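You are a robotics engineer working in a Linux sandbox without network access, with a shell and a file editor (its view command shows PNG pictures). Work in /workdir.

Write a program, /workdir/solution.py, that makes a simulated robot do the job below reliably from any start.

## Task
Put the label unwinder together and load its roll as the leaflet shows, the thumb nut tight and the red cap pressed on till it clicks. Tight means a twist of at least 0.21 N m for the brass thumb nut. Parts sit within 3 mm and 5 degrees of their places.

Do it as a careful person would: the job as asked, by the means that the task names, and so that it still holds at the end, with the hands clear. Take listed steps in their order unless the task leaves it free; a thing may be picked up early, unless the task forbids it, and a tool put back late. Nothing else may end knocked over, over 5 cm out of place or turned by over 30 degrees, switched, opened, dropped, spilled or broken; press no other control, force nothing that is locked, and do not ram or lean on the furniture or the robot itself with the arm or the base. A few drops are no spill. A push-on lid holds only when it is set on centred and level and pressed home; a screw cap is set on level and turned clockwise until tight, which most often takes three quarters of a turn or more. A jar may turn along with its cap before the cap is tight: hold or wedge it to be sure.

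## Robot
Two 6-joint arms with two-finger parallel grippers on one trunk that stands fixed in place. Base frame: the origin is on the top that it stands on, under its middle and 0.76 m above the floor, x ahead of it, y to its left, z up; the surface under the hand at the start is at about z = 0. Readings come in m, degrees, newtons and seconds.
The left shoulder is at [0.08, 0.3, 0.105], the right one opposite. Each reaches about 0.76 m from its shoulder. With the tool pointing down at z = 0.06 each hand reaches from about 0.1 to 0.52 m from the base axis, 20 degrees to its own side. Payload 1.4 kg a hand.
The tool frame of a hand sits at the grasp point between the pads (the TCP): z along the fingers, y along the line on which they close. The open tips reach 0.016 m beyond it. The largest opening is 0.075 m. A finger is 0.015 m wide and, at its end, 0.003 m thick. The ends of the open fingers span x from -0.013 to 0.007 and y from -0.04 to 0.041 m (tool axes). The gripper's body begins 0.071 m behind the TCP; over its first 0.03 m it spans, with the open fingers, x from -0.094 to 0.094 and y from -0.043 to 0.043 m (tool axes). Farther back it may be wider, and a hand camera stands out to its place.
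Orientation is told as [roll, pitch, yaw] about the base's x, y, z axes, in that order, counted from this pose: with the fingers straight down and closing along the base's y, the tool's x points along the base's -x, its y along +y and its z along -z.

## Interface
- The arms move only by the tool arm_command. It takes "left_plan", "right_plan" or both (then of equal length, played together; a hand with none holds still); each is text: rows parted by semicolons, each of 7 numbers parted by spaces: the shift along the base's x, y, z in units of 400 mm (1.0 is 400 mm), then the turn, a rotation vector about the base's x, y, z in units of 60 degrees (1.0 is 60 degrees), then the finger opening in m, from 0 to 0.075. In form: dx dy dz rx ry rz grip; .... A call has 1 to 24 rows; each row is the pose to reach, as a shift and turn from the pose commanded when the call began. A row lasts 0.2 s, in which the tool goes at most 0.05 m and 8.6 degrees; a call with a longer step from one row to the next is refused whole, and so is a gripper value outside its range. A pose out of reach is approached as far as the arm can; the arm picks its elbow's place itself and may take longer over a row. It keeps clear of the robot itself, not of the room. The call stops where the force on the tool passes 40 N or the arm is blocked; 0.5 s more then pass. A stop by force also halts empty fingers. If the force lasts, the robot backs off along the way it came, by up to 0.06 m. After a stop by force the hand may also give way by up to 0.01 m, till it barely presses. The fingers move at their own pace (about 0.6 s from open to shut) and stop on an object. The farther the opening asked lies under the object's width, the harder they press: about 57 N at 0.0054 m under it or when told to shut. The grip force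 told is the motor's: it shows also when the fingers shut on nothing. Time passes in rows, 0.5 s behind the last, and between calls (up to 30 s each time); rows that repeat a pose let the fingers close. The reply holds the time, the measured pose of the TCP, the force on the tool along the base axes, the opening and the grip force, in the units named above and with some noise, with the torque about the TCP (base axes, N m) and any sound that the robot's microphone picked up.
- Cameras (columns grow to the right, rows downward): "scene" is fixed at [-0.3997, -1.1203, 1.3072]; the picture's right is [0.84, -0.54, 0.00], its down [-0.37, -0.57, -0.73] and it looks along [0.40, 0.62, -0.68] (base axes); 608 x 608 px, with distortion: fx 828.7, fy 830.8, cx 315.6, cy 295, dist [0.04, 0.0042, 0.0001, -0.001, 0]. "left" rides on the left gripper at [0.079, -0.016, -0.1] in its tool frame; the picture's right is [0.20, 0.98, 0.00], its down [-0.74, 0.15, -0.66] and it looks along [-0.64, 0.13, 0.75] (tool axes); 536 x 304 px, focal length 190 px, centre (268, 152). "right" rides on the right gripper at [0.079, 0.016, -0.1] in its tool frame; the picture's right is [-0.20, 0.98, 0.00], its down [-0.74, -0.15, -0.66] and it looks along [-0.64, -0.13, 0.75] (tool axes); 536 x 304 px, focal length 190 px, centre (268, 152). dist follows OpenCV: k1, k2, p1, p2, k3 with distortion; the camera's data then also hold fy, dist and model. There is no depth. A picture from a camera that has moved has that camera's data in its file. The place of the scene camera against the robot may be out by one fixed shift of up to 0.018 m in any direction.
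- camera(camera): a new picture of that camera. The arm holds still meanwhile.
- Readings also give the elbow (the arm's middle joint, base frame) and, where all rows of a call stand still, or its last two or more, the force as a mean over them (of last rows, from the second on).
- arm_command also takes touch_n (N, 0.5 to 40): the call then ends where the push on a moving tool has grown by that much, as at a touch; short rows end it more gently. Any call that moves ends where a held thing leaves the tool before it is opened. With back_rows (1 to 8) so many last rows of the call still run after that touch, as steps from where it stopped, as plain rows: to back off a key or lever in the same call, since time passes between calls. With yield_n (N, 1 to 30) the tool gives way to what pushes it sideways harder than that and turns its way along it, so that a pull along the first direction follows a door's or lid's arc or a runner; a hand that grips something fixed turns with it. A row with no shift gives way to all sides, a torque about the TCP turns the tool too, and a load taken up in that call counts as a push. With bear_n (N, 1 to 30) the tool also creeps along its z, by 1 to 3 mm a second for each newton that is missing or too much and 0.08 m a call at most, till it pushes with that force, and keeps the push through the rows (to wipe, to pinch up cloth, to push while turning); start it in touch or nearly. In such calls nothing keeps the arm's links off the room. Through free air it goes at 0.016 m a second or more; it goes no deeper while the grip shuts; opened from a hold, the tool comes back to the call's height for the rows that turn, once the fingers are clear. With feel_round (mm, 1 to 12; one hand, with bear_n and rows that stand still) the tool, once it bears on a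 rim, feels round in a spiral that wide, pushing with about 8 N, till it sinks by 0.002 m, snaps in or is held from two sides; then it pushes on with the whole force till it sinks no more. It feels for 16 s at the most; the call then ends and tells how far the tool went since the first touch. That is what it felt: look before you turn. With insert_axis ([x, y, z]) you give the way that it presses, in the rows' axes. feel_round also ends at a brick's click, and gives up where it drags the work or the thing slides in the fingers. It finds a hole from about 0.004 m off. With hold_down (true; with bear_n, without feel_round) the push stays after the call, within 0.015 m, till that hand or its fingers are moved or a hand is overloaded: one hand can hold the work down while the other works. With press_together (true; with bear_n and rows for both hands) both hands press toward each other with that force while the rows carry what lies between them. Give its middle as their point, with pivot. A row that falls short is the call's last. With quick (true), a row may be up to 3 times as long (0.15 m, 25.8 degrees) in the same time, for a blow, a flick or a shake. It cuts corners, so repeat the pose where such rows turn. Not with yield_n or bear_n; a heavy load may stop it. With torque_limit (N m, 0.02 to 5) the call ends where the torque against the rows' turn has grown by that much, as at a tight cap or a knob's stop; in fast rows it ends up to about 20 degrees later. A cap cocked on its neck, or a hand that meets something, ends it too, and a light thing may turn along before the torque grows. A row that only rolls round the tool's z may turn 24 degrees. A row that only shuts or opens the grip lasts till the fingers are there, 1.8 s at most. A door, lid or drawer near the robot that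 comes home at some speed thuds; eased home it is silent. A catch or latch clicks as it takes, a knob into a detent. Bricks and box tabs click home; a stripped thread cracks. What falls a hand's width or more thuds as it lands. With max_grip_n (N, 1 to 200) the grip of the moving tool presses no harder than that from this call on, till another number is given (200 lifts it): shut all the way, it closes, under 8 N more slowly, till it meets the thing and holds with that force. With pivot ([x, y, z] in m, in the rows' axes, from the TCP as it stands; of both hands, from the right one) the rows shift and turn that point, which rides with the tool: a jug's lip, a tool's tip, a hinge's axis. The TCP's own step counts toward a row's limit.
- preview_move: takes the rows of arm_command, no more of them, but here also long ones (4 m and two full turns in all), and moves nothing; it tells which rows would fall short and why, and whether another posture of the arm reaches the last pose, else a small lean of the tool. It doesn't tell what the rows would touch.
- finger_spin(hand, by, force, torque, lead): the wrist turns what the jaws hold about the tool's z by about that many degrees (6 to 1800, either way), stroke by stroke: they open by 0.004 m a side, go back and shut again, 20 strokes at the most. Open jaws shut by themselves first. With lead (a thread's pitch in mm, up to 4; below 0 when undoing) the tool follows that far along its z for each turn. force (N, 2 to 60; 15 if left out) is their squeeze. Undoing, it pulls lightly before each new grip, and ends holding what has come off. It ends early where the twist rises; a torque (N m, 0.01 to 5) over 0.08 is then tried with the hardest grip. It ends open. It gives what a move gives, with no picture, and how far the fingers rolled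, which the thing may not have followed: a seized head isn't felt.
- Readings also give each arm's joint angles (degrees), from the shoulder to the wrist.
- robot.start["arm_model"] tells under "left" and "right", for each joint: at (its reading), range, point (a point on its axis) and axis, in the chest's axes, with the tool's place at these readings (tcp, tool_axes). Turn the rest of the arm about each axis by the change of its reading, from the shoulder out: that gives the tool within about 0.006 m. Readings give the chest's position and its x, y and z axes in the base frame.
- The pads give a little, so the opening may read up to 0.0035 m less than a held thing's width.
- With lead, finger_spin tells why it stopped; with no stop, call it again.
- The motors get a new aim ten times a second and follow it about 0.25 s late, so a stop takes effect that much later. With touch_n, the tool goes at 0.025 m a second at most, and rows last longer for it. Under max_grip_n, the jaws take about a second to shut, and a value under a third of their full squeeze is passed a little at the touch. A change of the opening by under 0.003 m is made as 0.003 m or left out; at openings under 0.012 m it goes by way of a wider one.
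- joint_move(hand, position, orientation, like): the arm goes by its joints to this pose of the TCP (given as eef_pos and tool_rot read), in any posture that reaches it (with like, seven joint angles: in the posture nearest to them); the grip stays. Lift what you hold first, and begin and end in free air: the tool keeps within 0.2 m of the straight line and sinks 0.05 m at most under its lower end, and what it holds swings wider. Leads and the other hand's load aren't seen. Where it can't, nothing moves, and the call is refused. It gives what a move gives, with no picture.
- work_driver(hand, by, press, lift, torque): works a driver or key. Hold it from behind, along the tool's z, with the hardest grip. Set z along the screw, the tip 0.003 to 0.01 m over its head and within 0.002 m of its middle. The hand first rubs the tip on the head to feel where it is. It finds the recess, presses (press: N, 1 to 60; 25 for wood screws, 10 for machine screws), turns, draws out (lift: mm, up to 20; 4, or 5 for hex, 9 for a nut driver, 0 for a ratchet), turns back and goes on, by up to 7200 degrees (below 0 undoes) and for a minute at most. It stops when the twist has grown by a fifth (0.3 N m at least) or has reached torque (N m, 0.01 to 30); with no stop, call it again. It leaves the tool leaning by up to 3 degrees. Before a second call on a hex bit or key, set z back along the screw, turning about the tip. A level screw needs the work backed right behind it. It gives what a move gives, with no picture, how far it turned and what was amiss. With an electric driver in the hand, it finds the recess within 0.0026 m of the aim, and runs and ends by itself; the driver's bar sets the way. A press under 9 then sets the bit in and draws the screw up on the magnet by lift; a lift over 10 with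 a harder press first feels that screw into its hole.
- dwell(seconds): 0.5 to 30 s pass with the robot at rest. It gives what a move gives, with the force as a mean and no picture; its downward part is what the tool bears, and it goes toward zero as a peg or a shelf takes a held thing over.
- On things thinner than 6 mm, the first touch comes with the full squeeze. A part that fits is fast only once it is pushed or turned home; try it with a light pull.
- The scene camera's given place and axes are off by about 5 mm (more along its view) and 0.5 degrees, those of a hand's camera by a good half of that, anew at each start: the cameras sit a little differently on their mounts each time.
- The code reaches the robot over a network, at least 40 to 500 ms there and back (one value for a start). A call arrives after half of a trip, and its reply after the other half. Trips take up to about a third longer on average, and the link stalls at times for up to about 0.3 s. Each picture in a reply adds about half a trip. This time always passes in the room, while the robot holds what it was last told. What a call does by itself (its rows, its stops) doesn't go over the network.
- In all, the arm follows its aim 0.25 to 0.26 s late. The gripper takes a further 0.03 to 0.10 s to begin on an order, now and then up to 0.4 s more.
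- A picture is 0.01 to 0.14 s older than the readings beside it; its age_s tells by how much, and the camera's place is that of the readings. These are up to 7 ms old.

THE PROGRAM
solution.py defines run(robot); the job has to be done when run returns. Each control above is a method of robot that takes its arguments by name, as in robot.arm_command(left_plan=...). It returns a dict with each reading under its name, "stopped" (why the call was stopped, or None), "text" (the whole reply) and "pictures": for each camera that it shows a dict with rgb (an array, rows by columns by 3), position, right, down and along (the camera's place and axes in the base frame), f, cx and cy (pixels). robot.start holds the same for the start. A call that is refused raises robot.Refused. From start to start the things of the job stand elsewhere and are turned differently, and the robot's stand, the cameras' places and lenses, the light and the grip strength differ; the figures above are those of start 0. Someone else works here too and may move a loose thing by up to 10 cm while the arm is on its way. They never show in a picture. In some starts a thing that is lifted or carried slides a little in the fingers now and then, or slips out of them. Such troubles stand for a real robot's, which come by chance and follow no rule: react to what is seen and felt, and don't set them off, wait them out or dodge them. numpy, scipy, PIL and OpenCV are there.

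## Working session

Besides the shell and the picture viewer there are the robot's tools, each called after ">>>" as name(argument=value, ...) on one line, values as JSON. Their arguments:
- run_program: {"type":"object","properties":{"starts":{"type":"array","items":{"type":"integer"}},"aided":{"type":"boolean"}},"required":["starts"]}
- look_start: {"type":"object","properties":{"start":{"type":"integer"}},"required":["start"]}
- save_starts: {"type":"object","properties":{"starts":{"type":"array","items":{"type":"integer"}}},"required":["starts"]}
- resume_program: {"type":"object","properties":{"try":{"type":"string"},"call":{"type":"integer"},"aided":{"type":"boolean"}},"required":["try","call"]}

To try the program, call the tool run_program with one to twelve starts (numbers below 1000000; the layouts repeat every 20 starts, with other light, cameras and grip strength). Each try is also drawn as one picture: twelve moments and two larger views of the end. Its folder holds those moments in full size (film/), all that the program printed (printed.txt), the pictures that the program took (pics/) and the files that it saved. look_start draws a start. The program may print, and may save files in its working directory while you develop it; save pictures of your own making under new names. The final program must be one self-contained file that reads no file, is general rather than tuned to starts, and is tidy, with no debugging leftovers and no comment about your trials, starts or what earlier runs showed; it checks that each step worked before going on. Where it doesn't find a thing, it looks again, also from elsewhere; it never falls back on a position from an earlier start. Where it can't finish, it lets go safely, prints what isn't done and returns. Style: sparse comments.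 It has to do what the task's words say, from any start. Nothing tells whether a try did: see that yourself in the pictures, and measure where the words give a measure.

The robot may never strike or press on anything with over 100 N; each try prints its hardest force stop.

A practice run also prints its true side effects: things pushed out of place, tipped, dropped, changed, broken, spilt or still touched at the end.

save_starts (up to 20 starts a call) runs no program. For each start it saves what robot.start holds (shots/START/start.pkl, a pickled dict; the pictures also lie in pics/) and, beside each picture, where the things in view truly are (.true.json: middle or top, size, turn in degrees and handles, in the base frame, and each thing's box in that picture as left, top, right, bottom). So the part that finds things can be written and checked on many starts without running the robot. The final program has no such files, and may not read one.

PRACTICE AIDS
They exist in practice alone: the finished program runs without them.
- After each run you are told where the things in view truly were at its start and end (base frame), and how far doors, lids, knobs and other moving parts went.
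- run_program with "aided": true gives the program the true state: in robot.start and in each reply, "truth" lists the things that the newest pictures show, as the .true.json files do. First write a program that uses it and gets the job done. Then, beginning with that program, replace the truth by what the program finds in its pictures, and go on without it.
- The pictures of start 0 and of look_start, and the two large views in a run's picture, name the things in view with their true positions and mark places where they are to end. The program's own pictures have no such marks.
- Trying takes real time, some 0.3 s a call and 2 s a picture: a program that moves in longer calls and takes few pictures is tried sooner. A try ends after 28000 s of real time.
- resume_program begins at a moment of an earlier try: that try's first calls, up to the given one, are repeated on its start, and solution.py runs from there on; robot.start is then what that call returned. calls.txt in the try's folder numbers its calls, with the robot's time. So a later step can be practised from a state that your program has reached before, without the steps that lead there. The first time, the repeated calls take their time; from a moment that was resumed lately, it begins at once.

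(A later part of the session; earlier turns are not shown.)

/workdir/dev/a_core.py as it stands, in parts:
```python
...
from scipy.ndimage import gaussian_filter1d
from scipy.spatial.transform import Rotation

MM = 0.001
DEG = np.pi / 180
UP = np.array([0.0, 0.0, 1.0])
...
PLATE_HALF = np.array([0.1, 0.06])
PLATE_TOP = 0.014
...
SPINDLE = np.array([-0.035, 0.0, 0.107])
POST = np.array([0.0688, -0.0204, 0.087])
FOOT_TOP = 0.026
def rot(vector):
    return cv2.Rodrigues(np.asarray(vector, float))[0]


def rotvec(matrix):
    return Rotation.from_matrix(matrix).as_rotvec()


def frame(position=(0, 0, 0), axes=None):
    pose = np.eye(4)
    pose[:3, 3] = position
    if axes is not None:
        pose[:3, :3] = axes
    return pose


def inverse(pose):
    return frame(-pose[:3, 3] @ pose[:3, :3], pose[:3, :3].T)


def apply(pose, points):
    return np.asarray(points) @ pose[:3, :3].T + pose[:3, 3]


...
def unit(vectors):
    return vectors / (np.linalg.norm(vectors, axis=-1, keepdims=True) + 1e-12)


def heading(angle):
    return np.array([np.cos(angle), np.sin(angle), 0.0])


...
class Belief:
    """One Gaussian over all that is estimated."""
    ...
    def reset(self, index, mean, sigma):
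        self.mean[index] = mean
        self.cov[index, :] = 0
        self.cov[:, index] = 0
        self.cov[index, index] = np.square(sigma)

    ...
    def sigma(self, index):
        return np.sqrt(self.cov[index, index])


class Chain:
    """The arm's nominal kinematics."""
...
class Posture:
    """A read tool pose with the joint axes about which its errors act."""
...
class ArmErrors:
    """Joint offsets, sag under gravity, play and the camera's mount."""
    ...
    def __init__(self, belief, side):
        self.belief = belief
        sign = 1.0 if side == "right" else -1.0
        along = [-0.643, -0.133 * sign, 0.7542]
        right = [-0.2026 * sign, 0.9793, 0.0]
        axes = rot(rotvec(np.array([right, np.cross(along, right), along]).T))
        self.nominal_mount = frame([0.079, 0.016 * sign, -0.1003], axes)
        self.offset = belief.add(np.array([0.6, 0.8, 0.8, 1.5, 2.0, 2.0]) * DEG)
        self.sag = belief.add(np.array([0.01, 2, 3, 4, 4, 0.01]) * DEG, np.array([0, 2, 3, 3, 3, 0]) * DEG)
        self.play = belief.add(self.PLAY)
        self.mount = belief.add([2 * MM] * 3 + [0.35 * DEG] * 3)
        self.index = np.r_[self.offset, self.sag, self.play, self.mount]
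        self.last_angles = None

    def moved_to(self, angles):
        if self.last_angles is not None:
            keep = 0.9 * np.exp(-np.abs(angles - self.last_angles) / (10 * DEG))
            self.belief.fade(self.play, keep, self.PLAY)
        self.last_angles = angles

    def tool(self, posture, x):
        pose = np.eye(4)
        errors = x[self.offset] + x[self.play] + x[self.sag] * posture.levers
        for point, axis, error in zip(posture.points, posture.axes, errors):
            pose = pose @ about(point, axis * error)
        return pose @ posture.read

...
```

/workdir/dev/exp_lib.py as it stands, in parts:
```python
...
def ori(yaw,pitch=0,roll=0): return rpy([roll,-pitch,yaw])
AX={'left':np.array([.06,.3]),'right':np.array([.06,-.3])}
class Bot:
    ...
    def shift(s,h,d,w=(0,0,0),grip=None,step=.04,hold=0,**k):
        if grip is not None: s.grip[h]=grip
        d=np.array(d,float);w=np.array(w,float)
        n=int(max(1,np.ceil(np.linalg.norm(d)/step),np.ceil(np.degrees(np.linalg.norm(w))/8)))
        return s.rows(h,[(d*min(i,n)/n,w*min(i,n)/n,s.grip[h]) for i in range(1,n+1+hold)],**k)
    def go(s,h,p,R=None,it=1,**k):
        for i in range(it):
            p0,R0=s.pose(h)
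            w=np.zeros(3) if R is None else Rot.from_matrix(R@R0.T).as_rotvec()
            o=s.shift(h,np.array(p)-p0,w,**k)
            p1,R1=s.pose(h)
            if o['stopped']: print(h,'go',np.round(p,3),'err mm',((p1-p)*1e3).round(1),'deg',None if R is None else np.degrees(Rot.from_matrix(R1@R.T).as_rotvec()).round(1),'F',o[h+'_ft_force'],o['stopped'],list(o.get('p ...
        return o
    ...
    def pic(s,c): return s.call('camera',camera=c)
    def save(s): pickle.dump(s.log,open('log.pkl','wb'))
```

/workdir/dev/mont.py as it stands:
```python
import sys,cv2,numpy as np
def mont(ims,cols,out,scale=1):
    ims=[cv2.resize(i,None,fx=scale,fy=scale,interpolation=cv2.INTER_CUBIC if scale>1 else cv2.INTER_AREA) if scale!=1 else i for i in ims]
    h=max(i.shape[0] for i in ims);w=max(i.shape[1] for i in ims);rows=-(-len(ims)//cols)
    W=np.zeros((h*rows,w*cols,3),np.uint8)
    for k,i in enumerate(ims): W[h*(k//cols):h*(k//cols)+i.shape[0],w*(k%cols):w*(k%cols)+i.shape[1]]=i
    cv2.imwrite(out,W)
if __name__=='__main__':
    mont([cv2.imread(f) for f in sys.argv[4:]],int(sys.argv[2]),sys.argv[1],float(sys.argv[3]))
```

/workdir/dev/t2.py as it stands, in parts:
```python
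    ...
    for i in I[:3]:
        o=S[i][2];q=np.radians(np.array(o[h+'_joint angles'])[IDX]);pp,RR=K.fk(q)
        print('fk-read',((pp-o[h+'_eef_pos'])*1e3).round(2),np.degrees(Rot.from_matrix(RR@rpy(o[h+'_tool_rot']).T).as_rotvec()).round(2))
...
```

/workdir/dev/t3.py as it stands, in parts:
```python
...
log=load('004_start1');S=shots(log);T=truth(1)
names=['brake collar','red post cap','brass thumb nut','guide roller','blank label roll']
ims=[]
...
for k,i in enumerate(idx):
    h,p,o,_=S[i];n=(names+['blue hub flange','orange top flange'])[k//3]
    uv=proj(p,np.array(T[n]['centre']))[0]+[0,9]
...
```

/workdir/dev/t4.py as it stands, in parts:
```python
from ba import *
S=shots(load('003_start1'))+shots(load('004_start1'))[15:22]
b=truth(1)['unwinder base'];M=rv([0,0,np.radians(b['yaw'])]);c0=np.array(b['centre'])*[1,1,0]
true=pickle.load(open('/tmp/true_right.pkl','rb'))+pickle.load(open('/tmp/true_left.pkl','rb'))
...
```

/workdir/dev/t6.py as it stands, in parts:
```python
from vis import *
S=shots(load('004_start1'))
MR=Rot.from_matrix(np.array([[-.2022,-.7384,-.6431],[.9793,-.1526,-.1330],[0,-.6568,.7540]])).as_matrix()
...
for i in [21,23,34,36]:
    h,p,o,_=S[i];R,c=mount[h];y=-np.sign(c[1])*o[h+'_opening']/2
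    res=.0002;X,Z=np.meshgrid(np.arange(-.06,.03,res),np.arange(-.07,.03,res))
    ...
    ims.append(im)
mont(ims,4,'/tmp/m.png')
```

```bash
cd /workdir/dev; python3 - <<'EOF'
s=open('a_core.py').read()
s=s.replace('''        along = [-0.643, -0.133 * sign, 0.7542]
        right = [-0.2026 * sign, 0.9793, 0.0]''','''        along = [-0.6431, -0.133 * sign, 0.7542]
        right = [-0.2026 * sign, 0.9793, 0.0]''')
s=s.replace("frame([0.079, 0.016 * sign, -0.1003], axes)","frame([0.0786 + 0.0004 * sign, 0.0162 * sign, -0.1004], axes)")
s=s.replace("from scipy.spatial.transform","from scipy.spatial import ConvexHull\nfrom scipy.spatial.transform")
open('a_core.py','w').write(s)
EOF
cat > b_vision.py <<'EOF'


class Outline:
    """Points on a thing's edges. Polarity 1 is brighter inside, -1 darker inside, 0 either."""

    def __init__(self):
        self.pieces = []

    def add(self, points, tangents, polarity=0, bias=0.2):
        count = len(points)
        self.pieces.append((points, unit(np.broadcast_to(tangents, (count, 3))), np.full(count, polarity),
                            np.full(count, bias), np.full(count, len(self.pieces))))

    def line(self, start, end, step=2 * MM, **kind):
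        start, end = np.asarray(start, float), np.asarray(end, float)
        count = max(2, int(np.linalg.norm(end - start) / step))
        self.add(start + np.outer((np.arange(count) + 0.5) / count, end - start), end - start, **kind)

    def arc(self, centre, radius, middle=0.0, half=np.pi, **kind):
        count = int(np.clip(2 * half * radius / (1.5 * MM), 10, 72))
        angles = middle + half * (2 * (np.arange(count) + 0.5) / count - 1)
        radial = np.c_[np.cos(angles), np.sin(angles), np.zeros(count)]
        self.add(centre + radius * radial, np.cross(UP, radial), **kind)

    def cylinder(self, axis, radius, low, high, eye, rims=True, bias=0.2):
        offset = eye[:2] - axis[:2]
        facing = np.arctan2(offset[1], offset[0])
        half = np.arccos(min(1.0, radius / max(np.hypot(*offset), 1e-6)))
        foot, top = np.r_[axis[:2], low], np.r_[axis[:2], high]
        tall = high - low > 5 * MM
        if rims:
            self.arc(top, radius, facing + np.pi, np.pi - half, bias=bias)
        if half > 0.3 and tall:
            if rims:
                self.arc(top, radius, facing, half, bias=2 * bias)
                self.arc(foot, radius, facing, half, bias=2 * bias)
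            for sign in (1, -1):
                side = radius * heading(facing + sign * half)
                self.line(foot + side + 2 * MM * UP, top + side - 2 * MM * UP, bias=bias * 1.5)
        elif half > 0.3 and rims:
            self.arc(top, radius, facing, half, bias=4 * bias)

    def arrays(self):
        return [np.concatenate(column) for column in zip(*self.pieces)]


class Thing:
    """A rigid thing that lies in the room, sits on another thing or is held by a hand."""

    def __init__(self, belief, name):
        self.belief, self.name = belief, name
        self.index = belief.add(np.zeros(6))
        self.parent, self.anchor = None, None

    def put(self, anchor, shift, tilt=0.0, spin=0.0, parent=None):
        self.parent, self.anchor = parent, anchor
        self.belief.reset(self.index, 0.0, np.r_[np.broadcast_to(shift, 3), tilt, tilt, spin])

    def local(self, x):
        return self.anchor @ frame(x[self.index[:3]], rot(x[self.index[3:]]))

    def pose(self, x=None):
        x = self.belief.mean if x is None else x
        return self.local(x) if self.parent is None else self.parent.pose(x) @ self.local(x)

    def variables(self):
        return np.r_[self.index, self.parent.index] if isinstance(self.parent, Thing) else self.index


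class Part(Thing):
    """Coaxial cylinders (radius, bottom, top), with the origin in the middle of the underside."""

    def __init__(self, belief, name, sections, bore):
        super().__init__(belief, name)
        self.solids = [(np.zeros(2), *(np.array(section) * MM)) for section in sections]
        self.bore = bore * MM
        self.radius = self.solids[0][1]
        _, self.grip_radius, self.grip_bottom, self.height = self.solids[-1]

    def outline(self, eye):
        outline = Outline()
        for solid in self.solids:
            outline.cylinder(*solid, eye)
        if self.bore:
            outline.arc(self.height * UP, self.bore, polarity=-1, bias=0.4)
        return outline


class Base(Thing):
    solids = [(SPINDLE[:2], 3.8 * MM, PLATE_TOP, SPINDLE[2]),
              (POST[:2], 8 * MM, PLATE_TOP, FOOT_TOP),
              (POST[:2], 2.8 * MM, FOOT_TOP, POST[2])]
    corners = np.c_[PLATE_HALF * [[-1, -1], [1, -1], [1, 1], [-1, 1]], np.full(4, PLATE_TOP)]
    with_posts = True

    def outline(self, eye):
        outline = Outline()
        for start, end in zip(self.corners, np.roll(self.corners, -1, axis=0)):
            side_shows = (eye - start) @ np.cross(end - start, UP) > 0
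            outline.line(start, end, step=3 * MM, polarity=1, bias=0.4 if side_shows else 0.12)
        if self.with_posts:
            for solid in self.solids[::2]:
                outline.cylinder(*solid, eye, rims=False, bias=0.4)
        return outline


FINGER = np.array([[x, y, z] for x, z, thick in [(-7, 12, 2), (5, 12, 2), (8, 5, 3), (-15, 1, 3), (9, -25, 9),
                                                 (10, -66, 25), (-62, -66, 25)] for y in (0, thick)]) * MM
FINGER_FACES = ConvexHull(FINGER).equations


def behind_cylinder(points, eye, axis, radius, low, high):
    """Whether the sight lines from the points to the eye pass through an upright cylinder."""
    ray = eye - points
    rise = np.where(np.abs(ray[:, 2]) < 1e-9, 1e-9, ray[:, 2])
    ends = np.sort(np.c_[low - points[:, 2], high - points[:, 2]] / rise[:, None], axis=1)
    first, last = np.maximum(ends[:, 0], 0), np.minimum(ends[:, 1], 1)
    offset = points[:, :2] - axis
    nearest = np.clip(-np.sum(offset * ray[:, :2], axis=1) / np.sum(ray[:, :2] ** 2, axis=1), first, last)
    return (first < last) & (np.linalg.norm(offset + nearest[:, None] * ray[:, :2], axis=1) < radius)


def behind_fingers(points, eye, opening, margin):
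    """The same for the two fingers, in the tool frame."""
    hidden = np.zeros(len(points), bool)
    for sign in (1, -1):
        start, end = (np.atleast_2d(p) * [1, sign, 1] - [0, opening / 2, 0] for p in (points, eye))
        out_start, out_end = (p @ FINGER_FACES[:, :3].T + FINGER_FACES[:, 3] - margin for p in (start, end))
        cross = out_start / (out_start - out_end + 1e-12)
        enter = np.where(out_start > 0, np.where(out_end > 0, 2, cross), 0).max(axis=1)
        leave = np.where(out_end > 0, cross, 1).min(axis=1)
        hidden |= enter < leave
    return hidden


class Shot:
    """A hand camera's picture with the readings that go with it."""

    BODY_ROW = 228

    def __init__(self, picture, hand):
        self.hand, self.opening = hand, hand.opening
        self.rgb = np.asarray(picture["rgb"], np.float32)
        self.focal, self.centre = picture["f"], np.array([picture["cx"], picture["cy"]], float)
        axes = rot(rotvec(np.array([picture[key] for key in ("right", "down", "along")]).T))
        read = frame(picture["position"], axes) @ inverse(hand.errors.nominal_mount)
        self.posture = Posture(hand.chain, hand.angles, read)

    def camera(self, x):
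        return self.hand.errors.tool(self.posture, x) @ self.hand.errors.camera(x)

    def view(self, thing, x):
        """The thing's pose in the camera's frame."""
        if thing.parent is self.hand:
            return inverse(self.hand.errors.camera(x)) @ thing.local(x)
        return inverse(self.camera(x)) @ thing.pose(x)

    def pixels(self, points):
        return points[..., :2] / np.maximum(points[..., 2:], 1e-3) * self.focal + self.centre

    def sample(self, pixels, image=None):
        grid = (pixels - 0.5).astype(np.float32)
        return cv2.remap(self.rgb if image is None else image, grid[..., 0], grid[..., 1], cv2.INTER_LINEAR,
                         borderMode=cv2.BORDER_REPLICATE)

    def clear(self, points, x, margin=2 * MM):
        """Whether points in the camera's frame are in the picture and not behind the hand."""
        pixels = self.pixels(points)
        inside = (points[:, 2] > 0.02) & (pixels > 2.5).all(axis=1) & (pixels[:, 0] < self.rgb.shape[1] - 2.5)
        mount = self.hand.errors.camera(x)
        return inside & (pixels[:, 1] < self.BODY_ROW) & ~behind_fingers(
            apply(mount, points), mount[:3, 3], self.opening, margin)

    def find_edges(self, pixels, normals, polarity, reach):
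        """Offsets along the normals to the likeliest edges, and their strengths."""
        step = 0.5
        along = np.arange(-np.ceil(reach) - 2, np.ceil(reach) + 2.1, step)
        grid = pixels[:, None] + along[:, None] * normals[:, None]
        sideways = normals[:, None, ::-1] * [-1, 1]
        profile = sum(self.sample(grid + k * sideways) for k in (-1, 0, 1)) / 3
        slope = gaussian_filter1d(profile, 1.3, axis=1, order=1, mode="nearest") / step
        strength = np.where(polarity[:, None] == 0, np.sqrt(np.mean(slope ** 2, axis=2)),
                            -polarity[:, None] * slope.mean(axis=2))
        middle = strength[:, 1:-1]
        peak = (middle >= strength[:, :-2]) & (middle > strength[:, 2:]) & (np.abs(along[1:-1]) <= reach + 0.5)
        rating = np.where(peak, middle * np.exp(-(along[1:-1] / reach) ** 2), 0)
        rows, best = np.arange(len(pixels)), rating.argmax(axis=1) + 1
        before, top, after = (strength[rows, best + k] for k in (-1, 0, 1))
        offset = along[best] + step * np.clip((before - after) / (2 * (before - 2 * top + after) - 1e-9), -1, 1)
        return offset, np.where(rating.max(axis=1) > 0, top, 0)


class Trace:
    """A thing's visible edge points in one picture and where the picture has them."""

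    def __init__(self, shot, thing, others, x, reach):
        self.shot, self.thing = shot, thing
        view = shot.view(thing, x)
        columns = thing.outline(inverse(view)[:3, 3]).arrays()
        points = apply(view, columns[0])
        seen = shot.clear(points, x, -0.7 * MM if thing.parent is shot.hand else 2 * MM)
        for other in others:
            to_other = inverse(shot.view(other, x))
            grow = -0.3 * MM if other is thing else 1.2 * MM
            for axis, radius, low, high in other.solids:
                seen &= ~behind_cylinder(apply(to_other, points), to_other[:3, 3], axis, radius + grow,
                                         low + 0.2 * MM, high - 0.2 * MM)
        self.share = seen.mean()
        self.points, tangents, polarity, self.bias, self.group = (column[seen] for column in columns)
        pixels = shot.pixels(points[seen])
        direction = unit(shot.pixels(apply(view, self.points + tangents * 1e-4)) - pixels)
        self.normals = direction[:, ::-1] * [-1, 1]
        offset, self.strength = (shot.find_edges(pixels, self.normals, polarity, reach) if seen.any()
                                 else np.zeros((2, 0)))
        self.found = pixels + offset[:, None] * self.normals

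    def misses(self, x):
        pixels = self.shot.pixels(apply(self.shot.view(self.thing, x), self.points))
        return np.sum((self.found - pixels) * self.normals, axis=1)

    def support(self, x):
        """The share of the visible points that lie on an edge."""
        good = (np.abs(self.misses(x)) < 0.9) & (self.strength > 2)
        return good.mean() if len(good) >= 12 else 0.0

    def normal_equations(self, x, index, reach):
        misses = self.misses(x)
        jacobian = np.zeros((len(misses), len(index)))
        for column, variable in enumerate(index):
            nudged = x.copy()
            nudged[variable] += 1e-6
            jacobian[:, column] = (misses - self.misses(nudged)) / 1e-6
        variance = 0.3 ** 2 + (2.5 / np.maximum(self.strength, 0.1)) ** 2 + (reach / 8) ** 2
        weight = (self.strength > 1.5) / variance / (1 + (misses / max(0.6, reach / 3)) ** 2)
        table = np.c_[jacobian, misses]
        moments = table.T @ (table * weight[:, None])
        for group in np.unique(self.group):
            # All points of one edge share an unknown bias, which is taken out here.
            rows = self.group == group
            total = weight[rows] @ table[rows]
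            moments -= np.outer(total, total) / (weight[rows].sum() + 1 / self.bias[rows][0] ** 2)
        return moments[:-1, :-1], moments[:-1, -1]


class Fit:
    """The update of the belief that fits some things' outlines to a picture."""

    def __init__(self, belief, shot, things, others=(), reach=3.0, guess=None):
        self.belief = belief
        index = np.unique(np.concatenate([shot.hand.errors.index] + [thing.variables() for thing in things]))
        prior, x = belief.cov[np.ix_(index, index)], belief.mean.copy() if guess is None else guess.copy()
        others = list(things) + [other for other in others if other not in things]
        reaches = [reach]
        while reaches[-1] > 1.6:
            reaches.append(max(1.5, reaches[-1] * 0.65))
        for reach in reaches + [1.5]:
            traces = [Trace(shot, thing, others, x, reach) for thing in things]
            for _ in range(2):
                information, pull = map(sum, zip(*(trace.normal_equations(x, index, reach) for trace in traces)))
                pull = pull + information @ (x - belief.mean)[index]
                shrink = np.linalg.inv(np.eye(len(index)) + information @ prior)
                x = belief.mean + belief.cov[:, index] @ shrink @ pull
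        self.x = x
        self.cov = belief.cov - belief.cov[:, index] @ shrink @ information @ belief.cov[index]
        self.surprise = float(np.sqrt(max(0.0, (shrink @ pull) @ prior @ (shrink @ pull))))
        self.traces = dict(zip(things, traces))
        self.support = {thing: trace.support(x) for thing, trace in self.traces.items()}

    def accept(self):
        self.belief.mean, self.belief.cov = self.x, (self.cov + self.cov.T) / 2
EOF
cat > off.py <<'EOF'
import importlib,sys,os,time,pickle,json
import numpy as np,cv2
from mont import mont
np.set_printoptions(suppress=True,linewidth=200)
def build(*parts):
    src=''.join(open('/workdir/dev/'+p).read() for p in parts);open('/tmp/sol.py','w').write(src)
    sys.path.insert(0,'/tmp');sys.dont_write_bytecode=True;return importlib.import_module('sol')
def load(run): return pickle.load(open(f'/workdir/runs/{run}/log.pkl','rb'))
def shots(log,cam=None):
    out=[];last=None
    for n,k,o in log:
        if 'left_eef_pos' in o: last=o
        if n=='camera' and (cam is None or k['camera']==cam): out.append((k['camera'],o['pictures'][k['camera']],last,o.get('truth')))
    return out
def truth(s):
    T={}
    for c in ['scene','left','right']:
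        for t in json.load(open(f'/workdir/shots/{s}/pics/000_{c}.true.json'))['things']: T[t['name']]=t
    return T
def draw(S,shot,fit,k=4,gamma=.7,box=None):
    im=cv2.resize((255*(shot.rgb[:,:,::-1]/255)**gamma).astype(np.uint8),None,fx=k,fy=k,interpolation=cv2.INTER_CUBIC)
    allp=[]
    for th,tr in fit.traces.items():
        px=shot.pixels(S.apply(shot.view(th,fit.x),tr.points));m=tr.misses(fit.x);allp.append(px)
        for p,e,s in zip(px,m,tr.strength):
            cv2.circle(im,tuple(int(v) for v in np.round((p*k-.5)*16)),12,(0,255,0) if abs(e)<.9 and s>2 else (0,0,255),-1,cv2.LINE_AA,4)
    if box:
        c=np.concatenate(allp);c=(c.min(0)+c.max(0))/2 if len(c) else np.array([268,152])
        x=int(np.clip(c[0]-box/2,0,536-box));y=int(np.clip(c[1]-box/2,0,304-box));im=im[y*k:(y+box)*k,x*k:(x+box)*k]
    return im
EOF
cat > t7.py <<'EOF'
from off import *
S=build('a_core.py','b_vision.py');MM=S.MM;DEG=S.DEG
class H:
    def __init__(s,B,st,side): s.side=side;s.chain=S.Chain(st,side);s.errors=S.ArmErrors(B,side)
    def shot(s,p,o):
        s.opening=o[s.side+'_opening'];s.angles=np.array(o[s.side+'_joint angles'])[S.JOINTS]*DEG;s.errors.moved_to(s.angles);return S.Shot(p,s)
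if __name__=='__main__':
    log=load('003_start1');B=S.Belief();Hs={h:H(B,log[0][2],h) for h in ['left','right']}
    T=truth(1);b=T['unwinder base'];base=S.Base(B,'base')
    base.put(S.frame([*b['centre'][:2],0],S.rot([0,0,b['yaw']*DEG])),[.0005,.0005,0],0,.5*DEG)
    first={'left','right'}
    for h,p,o,_ in shots(log):
        sh=Hs[h].shot(p,o);t=time.time()
        base.with_posts=h not in first
        f=S.Fit(B,sh,[base],reach=20 if h in first else 4);first.discard(h)
        e=f.traces[base].misses(B.mean)
        f.accept()
        tr=f.traces[base];m=tr.misses(f.x)
        print(h,'sup %.2f surprise %.1f pred %.2f t %.2f'%(f.support[base],f.surprise,np.median(abs(e)),time.time()-t),[round(float(np.median(m[tr.group==g])),2) for g in np.unique(tr.group)])
    for h in Hs:
        E=Hs[h].errors
        for n,i,u in [('off',E.offset,DEG),('sag',E.sag,DEG),('mt',E.mount[:3],MM),('mr',E.mount[3:],DEG)]: print(h,n,(B.mean[i]/u).round(2),(B.sigma(i)/u).round(2))
    dims={'brake collar':([(16.5,0,12)],4.4),'red post cap':([(9,0,16)],0),'brass thumb nut':([(14.3,0,16)],4),'guide roller':([(11,0,50)],3.4),'blank label roll':([(29,0,42)],12.7),'blue hub flange':([(48,0,3),(12,3,26)],4.4),'orange top flange':([(48,0,3),(15,3,17)],4.4)}
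    SS=shots(load('004_start1'));ims=[]
    idx=list(range(15))+list(range(28,34));names=list(dims)
    for k,i in enumerate(idx):
        h,p,o,_=SS[i];n=names[k//3]
        if k%3==0:
            P=S.Part(B,n,*dims[n]);P.put(S.frame([*T[n]['centre'][:2],.004]),[.0004,.0004,0])
        sh=Hs[h].shot(p,o);f=S.Fit(B,sh,[P],reach=5);f.accept()
        tr=f.traces[P];m=tr.misses(f.x);sc=sh.view(P,f.x)[2,3]/190*1e3
        print(n,'sup %.2f surprise %.1f'%(f.support[P],f.surprise),'mm',[round(float(np.median(m[tr.group==g])*sc),2) for g in np.unique(tr.group)])
        ims.append(cv2.resize(draw(S,sh,f,4,box=68 if k<12 else 130),(270,270),interpolation=cv2.INTER_AREA))
    mont([ims[3*j+i] for i in range(3) for j in range(7)],7,'/tmp/m.png')
EOF
python3 t7.py
```

```text
right sup 1.00 surprise 1.4 pred 5.93 t 0.07 [0.0, 0.02, 0.0]
right sup 0.90 surprise 1.9 pred 0.21 t 0.05 [-0.05, -0.31, -0.07, 0.02, -0.42, 0.87, -0.51, 0.01]
right sup 0.90 surprise 3.7 pred 0.48 t 0.05 [-0.03, 0.13, 0.41, 0.05, 0.12, -0.13, -0.35, 0.05]
right sup 0.85 surprise 3.3 pred 0.80 t 0.05 [-0.04, 0.06, 0.7, 0.04, 0.39, 0.29, 0.2, 0.53]
right sup 0.86 surprise 4.6 pred 1.05 t 0.05 [-0.03, -0.35, 0.02, -0.12, 1.51, -0.72, -0.58]
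right sup 0.95 surprise 2.1 pred 0.67 t 0.05 [-0.03, 0.11, -0.2, 0.19, -0.61, 0.34, -0.04, 0.04]
right sup 0.93 surprise 1.9 pred 0.56 t 0.05 [-0.07, -0.03, -0.01, 0.24, -0.2]
right sup 0.98 surprise 1.7 pred 0.79 t 0.05 [0.04, -0.09, -0.02, 0.03, 0.08, -0.05, 0.01, 0.33]
right sup 0.97 surprise 2.3 pred 1.38 t 0.05 [-0.06, -0.01, 0.03, -0.05, -0.09, 0.14, 0.17]
right sup 0.84 surprise 3.0 pred 0.99 t 0.05 [0.03, 0.88, -0.18, 0.03, -0.41, -0.79, 0.03, 0.38]
right sup 0.87 surprise 2.7 pred 0.49 t 0.05 [-0.1, -0.41, -0.1, 0.05, -0.22, 1.22, -0.26, 0.3]
right sup 0.94 surprise 2.7 pred 0.56 t 0.05 [-0.03, 0.09, 0.01, 0.18, -0.1, 0.22, 0.5]
left sup 0.99 surprise 2.0 pred 10.62 t 0.07 [-0.2, 0.03, -0.02, 0.04]
left sup 0.98 surprise 2.3 pred 0.72 t 0.05 [0.14, 0.02, -0.01, 0.01, 0.49, -0.04, 0.17, -0.18]
left sup 0.96 surprise 3.6 pred 0.63 t 0.05 [0.06, -0.02, -0.03, 0.22, 0.26, -0.15, -0.09, -0.25]
left sup 0.94 surprise 1.9 pred 0.35 t 0.05 [0.1, 0.03, -0.04, 0.13, 0.32, 0.01, 0.12, -0.07]
left sup 0.97 surprise 1.4 pred 0.37 t 0.05 [0.03, -0.03, 0.1, 0.34, -0.14, 0.43, -0.35]
left sup 0.97 surprise 3.8 pred 2.89 t 0.05 [0.07, 0.02, -0.03, 0.07, 0.06, -0.5, 0.0, -0.35]
left sup 0.98 surprise 1.3 pred 0.69 t 0.05 [-0.01, -0.09, 0.05, -0.04, 0.57, 0.05, -0.15, -0.44]
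left sup 0.99 surprise 2.8 pred 0.81 t 0.05 [0.15, 0.05, -0.11, 0.11, 0.41, -0.18, 0.27, -0.34]
left sup 0.95 surprise 4.8 pred 1.68 t 0.05 [-0.42, -0.03, 0.14, -0.05, 0.47, -0.03, -0.1, 0.1]
left sup 1.00 surprise 2.2 pred 0.89 t 0.05 [0.04, 0.01, 0.0, 0.08, 0.16, -0.35, -0.14, -0.48]
left sup 0.97 surprise 2.2 pred 0.62 t 0.05 [-0.1, 0.06, 0.01, 0.02, 0.39, -0.09, -0.09, -0.24]
left sup 0.94 surprise 3.3 pred 0.83 t 0.05 [-0.06, 0.02, 0.1, 0.13, -0.29, -0.54, -0.29]
left off [ 0.05  0.68 -0.66  1.69  2.6  -1.34] [0.12 0.36 0.54 0.26 0.14 0.35]
left sag [ 0.   -0.42  3.47  2.91  8.19 -0.  ] [0.01 0.92 1.71 2.11 3.72 0.01]
left mt [ 1.63  0.43 -0.81] [0.48 0.82 1.02]
left mr [0.67 0.2  0.01] [0.12 0.14 0.32]
right off [ 0.87 -0.77  0.58  0.22  1.81  1.8 ] [0.13 0.34 0.54 0.26 0.14 0.35]
right sag [ 0.    2.55  4.37  1.59  5.91 -0.  ] [0.01 0.91 1.68 2.18 3.73 0.01]
right mt [-2.47 -1.69 -2.15] [0.52 0.85 1.05]
right mr [-0.36  0.54  0.12] [0.12 0.15 0.33]
brake collar sup 0.22 surprise 2.9 mm [0.26, 0.28, -0.32, -0.52, 1.29, -1.13]
brake collar sup 0.32 surprise 4.5 mm [0.21, 0.1, -0.34, 0.57, 0.23, -0.58]
brake collar sup 0.90 surprise 10.3 mm [0.17, 0.41, 0.26, 0.62, -0.46, -0.22]
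red post cap sup 0.26 surprise 2.5 mm [-0.06, -0.12, -0.6, -0.69, -1.14]
red post cap sup 0.42 surprise 3.5 mm [-0.06, -0.17, -0.28, 0.2, -1.81]
red post cap sup 0.72 surprise 10.0 mm [-0.24, 0.09, -1.35, -0.08, 0.52]
brass thumb nut sup 0.65 surprise 4.6 mm [-0.36, -0.29, -1.32, 0.27, 0.27, 0.08]
brass thumb nut sup 0.87 surprise 5.5 mm [-0.4, -0.46, -0.86, -0.48, 0.29, -0.09]
brass thumb nut sup 0.67 surprise 2.2 mm [-0.34, 0.69, -0.53, 0.56, -0.58, -0.08]
guide roller sup 0.36 surprise 1.7 mm [0.41, -1.04, 0.01, 0.46, -0.8, -0.57]
guide roller sup 0.26 surprise 2.3 mm [-0.18, -0.92, -0.14, 0.99, -0.37, -2.22]
guide roller sup 0.80 surprise 6.9 mm [-0.03, 0.6, -0.06, -0.36, 0.06, -0.45]
blank label roll sup 0.91 surprise 4.3 mm [-0.48, 0.3, 0.04, 0.67, -0.3, -0.35]
blank label roll sup 0.94 surprise 5.9 mm [-0.2, -0.13, -0.14, 0.12, 0.69, -0.45]
blank label roll sup 0.78 surprise 2.4 mm [-0.38, 0.7, 0.67, 0.7, 0.49, -0.06]
blue hub flange sup 0.21 surprise 2.1 mm [0.01, 0.01, -0.0, -0.6, -0.81, -0.91, -2.01, 0.06]
blue hub flange sup 0.18 surprise 1.8 mm [0.0, -0.14, -0.22, -0.17, 0.52, -1.81, -0.39]
blue hub flange sup 0.20 surprise 1.6 mm [0.14, 0.29, 0.2, -0.19, 0.01, 0.18, -1.21, 0.19]
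orange top flange sup 0.27 surprise 2.6 mm [0.15, 0.02, 0.25, 0.2, -0.2, 0.72, -0.43, -0.78]
orange top flange sup 0.24 surprise 0.9 mm [0.18, -0.35, 0.22, -0.28, 0.54, -0.49, -0.53]
orange top flange sup 0.22 surprise 1.2 mm [0.05, -0.06, 0.07, -0.03, -0.31, 0.57, 1.0, 0.05]
```

View /tmp/m.png

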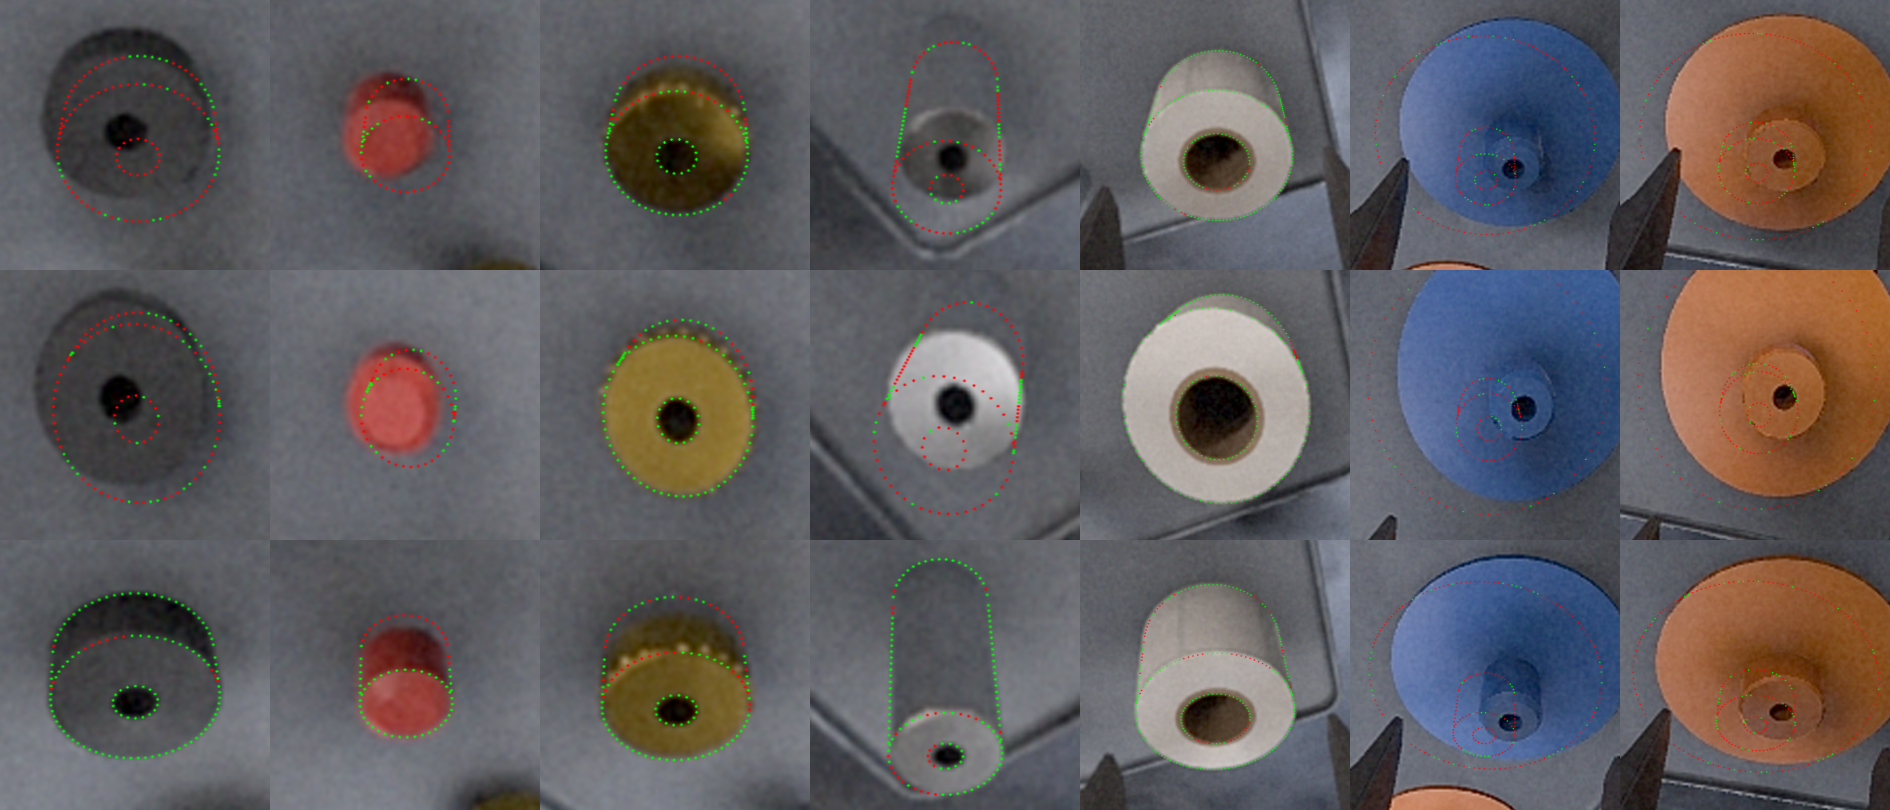

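```bash
cd /workdir/dev; cat > e3.py <<'EOF'
def run(robot):
    b=Bot(robot)
    try:
        for h in ['right','left']:
            p0,R0=b.pose(h);az=b.az(h,p0);r=np.linalg.norm(p0[:2]-AX[h])
            b.go(h,p0+[0,0,.03],ori(az,10))
            b.go(h,np.r_[AX[h]+(p0[:2]-AX[h])*.2/r,.19],ori(az,12))
        b.pic('scene')
        def pol(h,r,az,z,yaw=0,pit=10,rol=0,pic=True):
            a0=b.az(h,b.pose(h)[0]);r0=np.linalg.norm(b.pose(h)[0][:2]-AX[h])
            n=int(abs(az-a0)/45)
            for i in range(1,n+1):
                a=a0+(az-a0)*i/(n+1);b.go(h,np.r_[AX[h]+.22*np.array([np.cos(np.radians(a)),np.sin(np.radians(a))]),.18],ori(a,12))
            b.go(h,np.r_[AX[h]+r*np.array([np.cos(np.radians(az)),np.sin(np.radians(az))]),z],ori(az+yaw,pit,rol))
            if pic: b.pic(h)
        def at(h,p): return np.linalg.norm(np.array(p[:2])-AX[h]),b.az(h,p)
        h='right'
        for az in [-45,0,35,65]: pol(h,.18,az,.18,pit=10)
        r,az=at(h,b.T['unwinder base']['centre'])
        for dr,z,yaw,pit,rol in [(0,.17,0,8,0),(0,.145,45,5,0),(0,.145,-45,5,0),(-.08,.145,0,25,0),(0,.135,0,0,0)]: pol(h,max(r+dr,.12),az,z,yaw,pit,rol)
        # small steps
        p0,R0=b.pose(h);u=np.array([np.cos(np.radians(az)),np.sin(np.radians(az)),0]);v=np.array([-u[1],u[0],0])
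        if STEPS:
            for d in [v,u]:
                for s in [1,1,1,1,-1,-1,-1,-1,-1,-1,1,1]:
                    b.shift(h,d*s*.001);b.pic(h)
        r,az=at(h,b.T['unwinder parts tray']['centre'])
        pol(h,.25,az,.17,0,10,pic=False)
        for dr,z,yaw,pit in [(-.06,.16,0,12),(0,.1,0,12),(-.03,.1,35,8)]: pol(h,r+dr,az,z,yaw,pit)
        pol(h,.22,az,.18,0,12,pic=False);pol(h,.2,-10,.18,0,12,pic=False)
        h='left'
        for az in [0,-35,-65]: pol(h,.18,az,.18,pit=10)
        r,az=at(h,b.T['unwinder base']['centre'])
        if r<.42:
            for dr,z,yaw,pit,rol in [(0,.17,0,12,0),(0,.145,45,8,0),(0,.145,-45,8,0),(-.08,.145,0,25,0),(-.02,.135,0,5,0)]: pol(h,r+dr,az,z,yaw,pit,rol)
        r,az=at(h,b.T['flange tray']['centre'])
        pol(h,.25,az,.17,0,10,pic=False)
        for dr,z,yaw,pit in [(-.03,.16,0,10),(.06,.1,0,12),(-.06,.1,-20,8)]: pol(h,r+dr,az,z,yaw,pit)
    finally: b.save()
EOF
(cat exp_lib.py; echo STEPS=False; cat e3.py) > ../solution.py
```

```text
(no output)
```

>>> run_program(starts=[0,6,8,17,18], aided=true)

```text
start 0: the program ran to its end; ended at 65 s after 58 calls; force stops 0; side effects: none; picture: runs/005_start0/film.png
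truly, at the start (base frame, m): unwinder base middle [0.178, 0.052, 0.053], turned 20.0 degrees; brake collar middle [0.398, -0.303, 0.01], turned -79.0 degrees; blue hub flange middle [0.333, 0.404, 0.017], turned -92.0 degrees; blank label roll middle [0.488, -0.291, 0.025], turned -79.0 degrees; orange top flange middle [0.46, 0.399, 0.013], turned -92.0 degrees; guide roller middle [0.509, -0.373, 0.029], turned -79.0 degrees; brass thumb nut middle [0.438, -0.377, 0.012], turned -79.0 degrees; red post cap middle [0.378, -0.373, 0.012], turned -79.0 degrees; unwinder parts tray middle [0.441, -0.341, 0.01], turned -79.0 degrees; flange tray middle [0.396, 0.402, 0.005], turned -92.0 degrees; status card middle [0.438, -0.535, 0.033], turned -90.0 degrees; done sign stand middle [0.499, -0.535, 0.026], turned -90.0 degrees; in-progress sign stand middle [0.299, -0.535, 0.026], turned -90.0 degrees; left end divider middle [0.495, 0.544, 0.045], turned -91.0 degrees; status card middle [0.652, 0.429, 0.033], turned -91.0 degrees; status card middle [0.238, -0.535, 0.033], turned -90.0 degrees
truly, at the end (base frame, m): unwinder base middle [0.178, 0.052, 0.053], turned 20.0 degrees; brake collar middle [0.398, -0.303, 0.01], turned -79.0 degrees; blue hub flange middle [0.333, 0.404, 0.017], turned -92.0 degrees; blank label roll middle [0.488, -0.291, 0.025], turned -79.0 degrees; orange top flange middle [0.46, 0.399, 0.013], turned -92.0 degrees; guide roller middle [0.509, -0.373, 0.029], turned -79.0 degrees; brass thumb nut middle [0.438, -0.377, 0.012], turned -79.0 degrees; red post cap middle [0.378, -0.373, 0.012], turned -79.0 degrees; flange tray middle [0.396, 0.402, 0.005], turned -92.0 degrees; left end divider middle [0.495, 0.544, 0.045],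 turned -91.0 degrees; status card middle [0.238, -0.535, 0.033], turned -90.0 degrees; unwinder parts tray middle [0.441, -0.341, 0.01], turned -79.0 degrees; in-progress sign stand middle [0.299, -0.535, 0.026], turned -90.0 degrees; status card middle [0.438, -0.535, 0.033], turned -90.0 degrees; status card middle [0.652, 0.429, 0.033], turned -91.0 degrees; done sign stand middle [0.499, -0.535, 0.026], turned -90.0 degrees

start 6: the program ran to its end; ended at 48 s after 48 calls; force stops 0; side effects: none; picture: runs/005_start6/film.png
truly, at the start (base frame, m): unwinder base middle [0.26, -0.09, 0.053], turned 24.0 degrees; brake collar middle [0.408, -0.385, 0.01], turned -91.0 degrees; blue hub flange middle [0.248, 0.244, 0.017], turned -92.0 degrees; blank label roll middle [0.498, -0.391, 0.025], turned -91.0 degrees; orange top flange middle [0.376, 0.239, 0.013], turned -92.0 degrees; guide roller middle [0.502, -0.476, 0.029], turned -91.0 degrees; brass thumb nut middle [0.432, -0.466, 0.012], turned -91.0 degrees; red post cap middle [0.374, -0.45, 0.012], turned -91.0 degrees; flange tray middle [0.312, 0.242, 0.005], turned -92.0 degrees; status card middle [0.238, -0.635, 0.033], turned -90.0 degrees; in-progress sign stand middle [0.299, -0.635, 0.026], turned -90.0 degrees; left end divider middle [0.495, 0.444, 0.045], turned -91.0 degrees; unwinder parts tray middle [0.442, -0.431, 0.01], turned -91.0 degrees; status card middle [0.438, -0.635, 0.033], turned -90.0 degrees; status card middle [0.652, 0.329, 0.033], turned -91.0 degrees; done sign stand middle [0.499, -0.635, 0.026], turned -90.0 degrees
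truly, at the end (base frame, m): unwinder base middle [0.26, -0.09, 0.053], turned 24.0 degrees; brake collar middle [0.408, -0.385, 0.01], turned -91.0 degrees; blue hub flange middle [0.248, 0.244, 0.017], turned -92.0 degrees; blank label roll middle [0.498, -0.391, 0.025], turned -91.0 degrees; orange top flange middle [0.376, 0.239, 0.013], turned -92.0 degrees; guide roller middle [0.502, -0.476, 0.029], turned -91.0 degrees; brass thumb nut middle [0.432, -0.466, 0.012], turned -91.0 degrees; red post cap middle [0.374, -0.45, 0.012], turned -91.0 degrees; flange tray middle [0.312, 0.242, 0.005], turned -92.0 degrees; unwinder parts tray middle [0.442, -0.431, 0.01], turned -91.0 degrees; left end divider middle [0.495, 0.444, 0.045], turned -91.0 degrees; status card middle [0.238, -0.635, 0.033], turned -90.0 degrees; in-progress sign stand middle [0.299, -0.635, 0.026], turned -90.0 degrees; label unwinder leaflet middle [0.523, -0.107, 0.133], turned -85.0 degrees; status card middle [0.438, -0.635, 0.033], turned -90.0 degrees; status card middle [0.652, 0.329, 0.033], turned -91.0 degrees

start 8: the program ran to its end; ended at 67 s after 58 calls; force stops 0; side effects: none; picture: runs/005_start8/film.png
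truly, at the start (base frame, m): unwinder base middle [0.209, 0.046, 0.053], turned 121.0 degrees; brake collar middle [0.303, -0.308, 0.01], turned -82.0 degrees; blue hub flange middle [0.295, 0.372, 0.017], turned -99.0 degrees; blank label roll middle [0.393, -0.299, 0.025], turned -82.0 degrees; orange top flange middle [0.421, 0.351, 0.013], turned -99.0 degrees; guide roller middle [0.41, -0.383, 0.029], turned -82.0 degrees; brass thumb nut middle [0.339, -0.383, 0.012], turned -82.0 degrees; red post cap middle [0.28, -0.377, 0.012], turned -82.0 degrees; flange tray middle [0.358, 0.362, 0.005], turned -99.0 degrees; unwinder parts tray middle [0.344, -0.347, 0.01], turned -82.0 degrees; status card middle [0.438, -0.535, 0.033], turned -90.0 degrees; done sign stand middle [0.499, -0.535, 0.026], turned -90.0 degrees; in-progress sign stand middle [0.299, -0.535, 0.026], turned -90.0 degrees; left end divider middle [0.495, 0.544, 0.045], turned -91.0 degrees; status card middle [0.652, 0.429, 0.033], turned -91.0 degrees; status card middle [0.238, -0.535, 0.033], turned -90.0 degrees
truly, at the end (base frame, m): unwinder base middle [0.209, 0.046, 0.053], turned 121.0 degrees; brake collar middle [0.303, -0.308, 0.01], turned -82.0 degrees; blue hub flange middle [0.295, 0.372, 0.017], turned -99.0 degrees; blank label roll middle [0.393, -0.299, 0.025], turned -82.0 degrees; orange top flange middle [0.421, 0.351, 0.013], turned -99.0 degrees; guide roller middle [0.41, -0.383, 0.029], turned -82.0 degrees; brass thumb nut middle [0.339, -0.383, 0.012], turned -82.0 degrees; red post cap middle [0.28, -0.377, 0.012], turned -82.0 degrees; flange tray middle [0.358, 0.362, 0.005], turned -99.0 degrees; unwinder parts tray middle [0.344, -0.347, 0.01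], turned -82.0 degrees; status card middle [0.238, -0.535, 0.033], turned -90.0 degrees; in-progress sign stand middle [0.299, -0.535, 0.026], turned -90.0 degrees; left end divider middle [0.495, 0.544, 0.045], turned -91.0 degrees; status card middle [0.438, -0.535, 0.033], turned -90.0 degrees; done sign stand middle [0.499, -0.535, 0.026], turned -90.0 degrees; status card middle [0.652, 0.429, 0.033], turned -91.0 degrees

start 17: the program ran to its end; ended at 56 s after 48 calls; force stops 0; side effects: none; picture: runs/005_start17/film.png
truly, at the start (base frame, m): unwinder base middle [0.284, -0.059, 0.053], turned 91.0 degrees; brake collar middle [0.433, -0.367, 0.01], turned -89.0 degrees; blue hub flange middle [0.268, 0.277, 0.017], turned -93.0 degrees; blank label roll middle [0.523, -0.371, 0.025], turned -89.0 degrees; orange top flange middle [0.396, 0.27, 0.013], turned -93.0 degrees; guide roller middle [0.529, -0.456, 0.029], turned -89.0 degrees; brass thumb nut middle [0.459, -0.447, 0.012], turned -89.0 degrees; red post cap middle [0.401, -0.433, 0.012], turned -89.0 degrees; flange tray middle [0.332, 0.273, 0.005], turned -93.0 degrees; unwinder parts tray middle [0.469, -0.412, 0.01], turned -89.0 degrees; left end divider middle [0.495, 0.444, 0.045], turned -91.0 degrees; label unwinder leaflet middle [0.497, -0.068, 0.133], turned -80.0 degrees; status card middle [0.652, 0.329, 0.033], turned -91.0 degrees; pending sign stand middle [0.713, 0.328, 0.026], turned -91.0 degrees; status card middle [0.438, -0.635, 0.033], turned -90.0 degrees; done sign stand middle [0.499, -0.635, 0.026], turned -90.0 degrees
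truly, at the end (base frame, m): unwinder base middle [0.284, -0.059, 0.053], turned 91.0 degrees; brake collar middle [0.433, -0.367, 0.01], turned -89.0 degrees; blue hub flange middle [0.268, 0.277, 0.017], turned -93.0 degrees; blank label roll middle [0.523, -0.371, 0.025], turned -89.0 degrees; orange top flange middle [0.396, 0.27, 0.013], turned -93.0 degrees; guide roller middle [0.529, -0.456, 0.029], turned -89.0 degrees; brass thumb nut middle [0.459, -0.447, 0.012], turned -89.0 degrees; red post cap middle [0.401, -0.433, 0.012], turned -89.0 degrees; flange tray middle [0.332, 0.273, 0.005], turned -93.0 degrees; left end divider middle [0.495, 0.444, 0.045], turned -91.0 degrees; unwinder parts tray middle [0.469, -0.412, 0.01], turned -89.0 degrees; status card middle [0.238, -0.635, 0.033], turned -90.0 degrees; in-progress sign stand middle [0.299, -0.635, 0.026], turned -90.0 degrees; label unwinder leaflet middle [0.497, -0.068, 0.133], turned -80.0 degrees; status card middle [0.438, -0.635, 0.033], turned -90.0 degrees; status card middle [0.652, 0.329, 0.033], turned -91.0 degrees

start 18: the program ran to its end; ended at 56 s after 47 calls; force stops 0; side effects: none; picture: runs/005_start18/film.png
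truly, at the start (base frame, m): unwinder base middle [0.285, -0.255, 0.053], turned 104.0 degrees; brake collar middle [0.388, -0.524, 0.01], turned -97.0 degrees; blue hub flange middle [0.269, 0.145, 0.017], turned -90.0 degrees; blank label roll middle [0.477, -0.54, 0.025], turned -97.0 degrees; orange top flange middle [0.397, 0.145, 0.013], turned -90.0 degrees; guide roller middle [0.472, -0.625, 0.029], turned -97.0 degrees; brass thumb nut middle [0.403, -0.607, 0.012], turned -97.0 degrees; red post cap middle [0.347, -0.585, 0.012], turned -97.0 degrees; left end divider middle [0.495, 0.294, 0.045], turned -91.0 degrees; status card middle [0.238, -0.785, 0.033], turned -90.0 degrees; flange tray middle [0.333, 0.145, 0.005], turned -90.0 degrees; in-progress sign stand middle [0.299, -0.785, 0.026], turned -90.0 degrees; unwinder parts tray middle [0.417, -0.573, 0.01], turned -97.0 degrees; tall carton middle [0.367, 0.545, 0.143], turned -97.0 degrees; status card middle [0.652, 0.179, 0.033], turned -91.0 degrees; status card middle [0.438, -0.785, 0.033], turned -90.0 degrees
truly, at the end (base frame, m): unwinder base middle [0.33, -0.228, 0.053], turned 105.0 degrees; brake collar middle [0.388, -0.524, 0.01], turned -97.0 degrees; blue hub flange middle [0.269, 0.145, 0.017], turned -90.0 degrees; blank label roll middle [0.477, -0.54, 0.025], turned -97.0 degrees; orange top flange middle [0.397, 0.145, 0.013], turned -90.0 degrees; guide roller middle [0.472, -0.625, 0.029], turned -97.0 degrees; brass thumb nut middle [0.403, -0.607, 0.012], turned -97.0 degrees; red post cap middle [0.347, -0.585, 0.012], turned -97.0 degrees; flange tray middle [0.333, 0.145, 0.005], turned -90.0 degrees; left end divider middle [0.495, 0.294, 0.045], turned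 -91.0 degrees; unwinder parts tray middle [0.417, -0.573, 0.01], turned -97.0 degrees; label unwinder leaflet middle [0.591, -0.231, 0.133], turned -89.0 degrees; status card middle [0.652, 0.179, 0.033], turned -91.0 degrees; pending sign stand middle [0.713, 0.178, 0.026], turned -91.0 degrees
```

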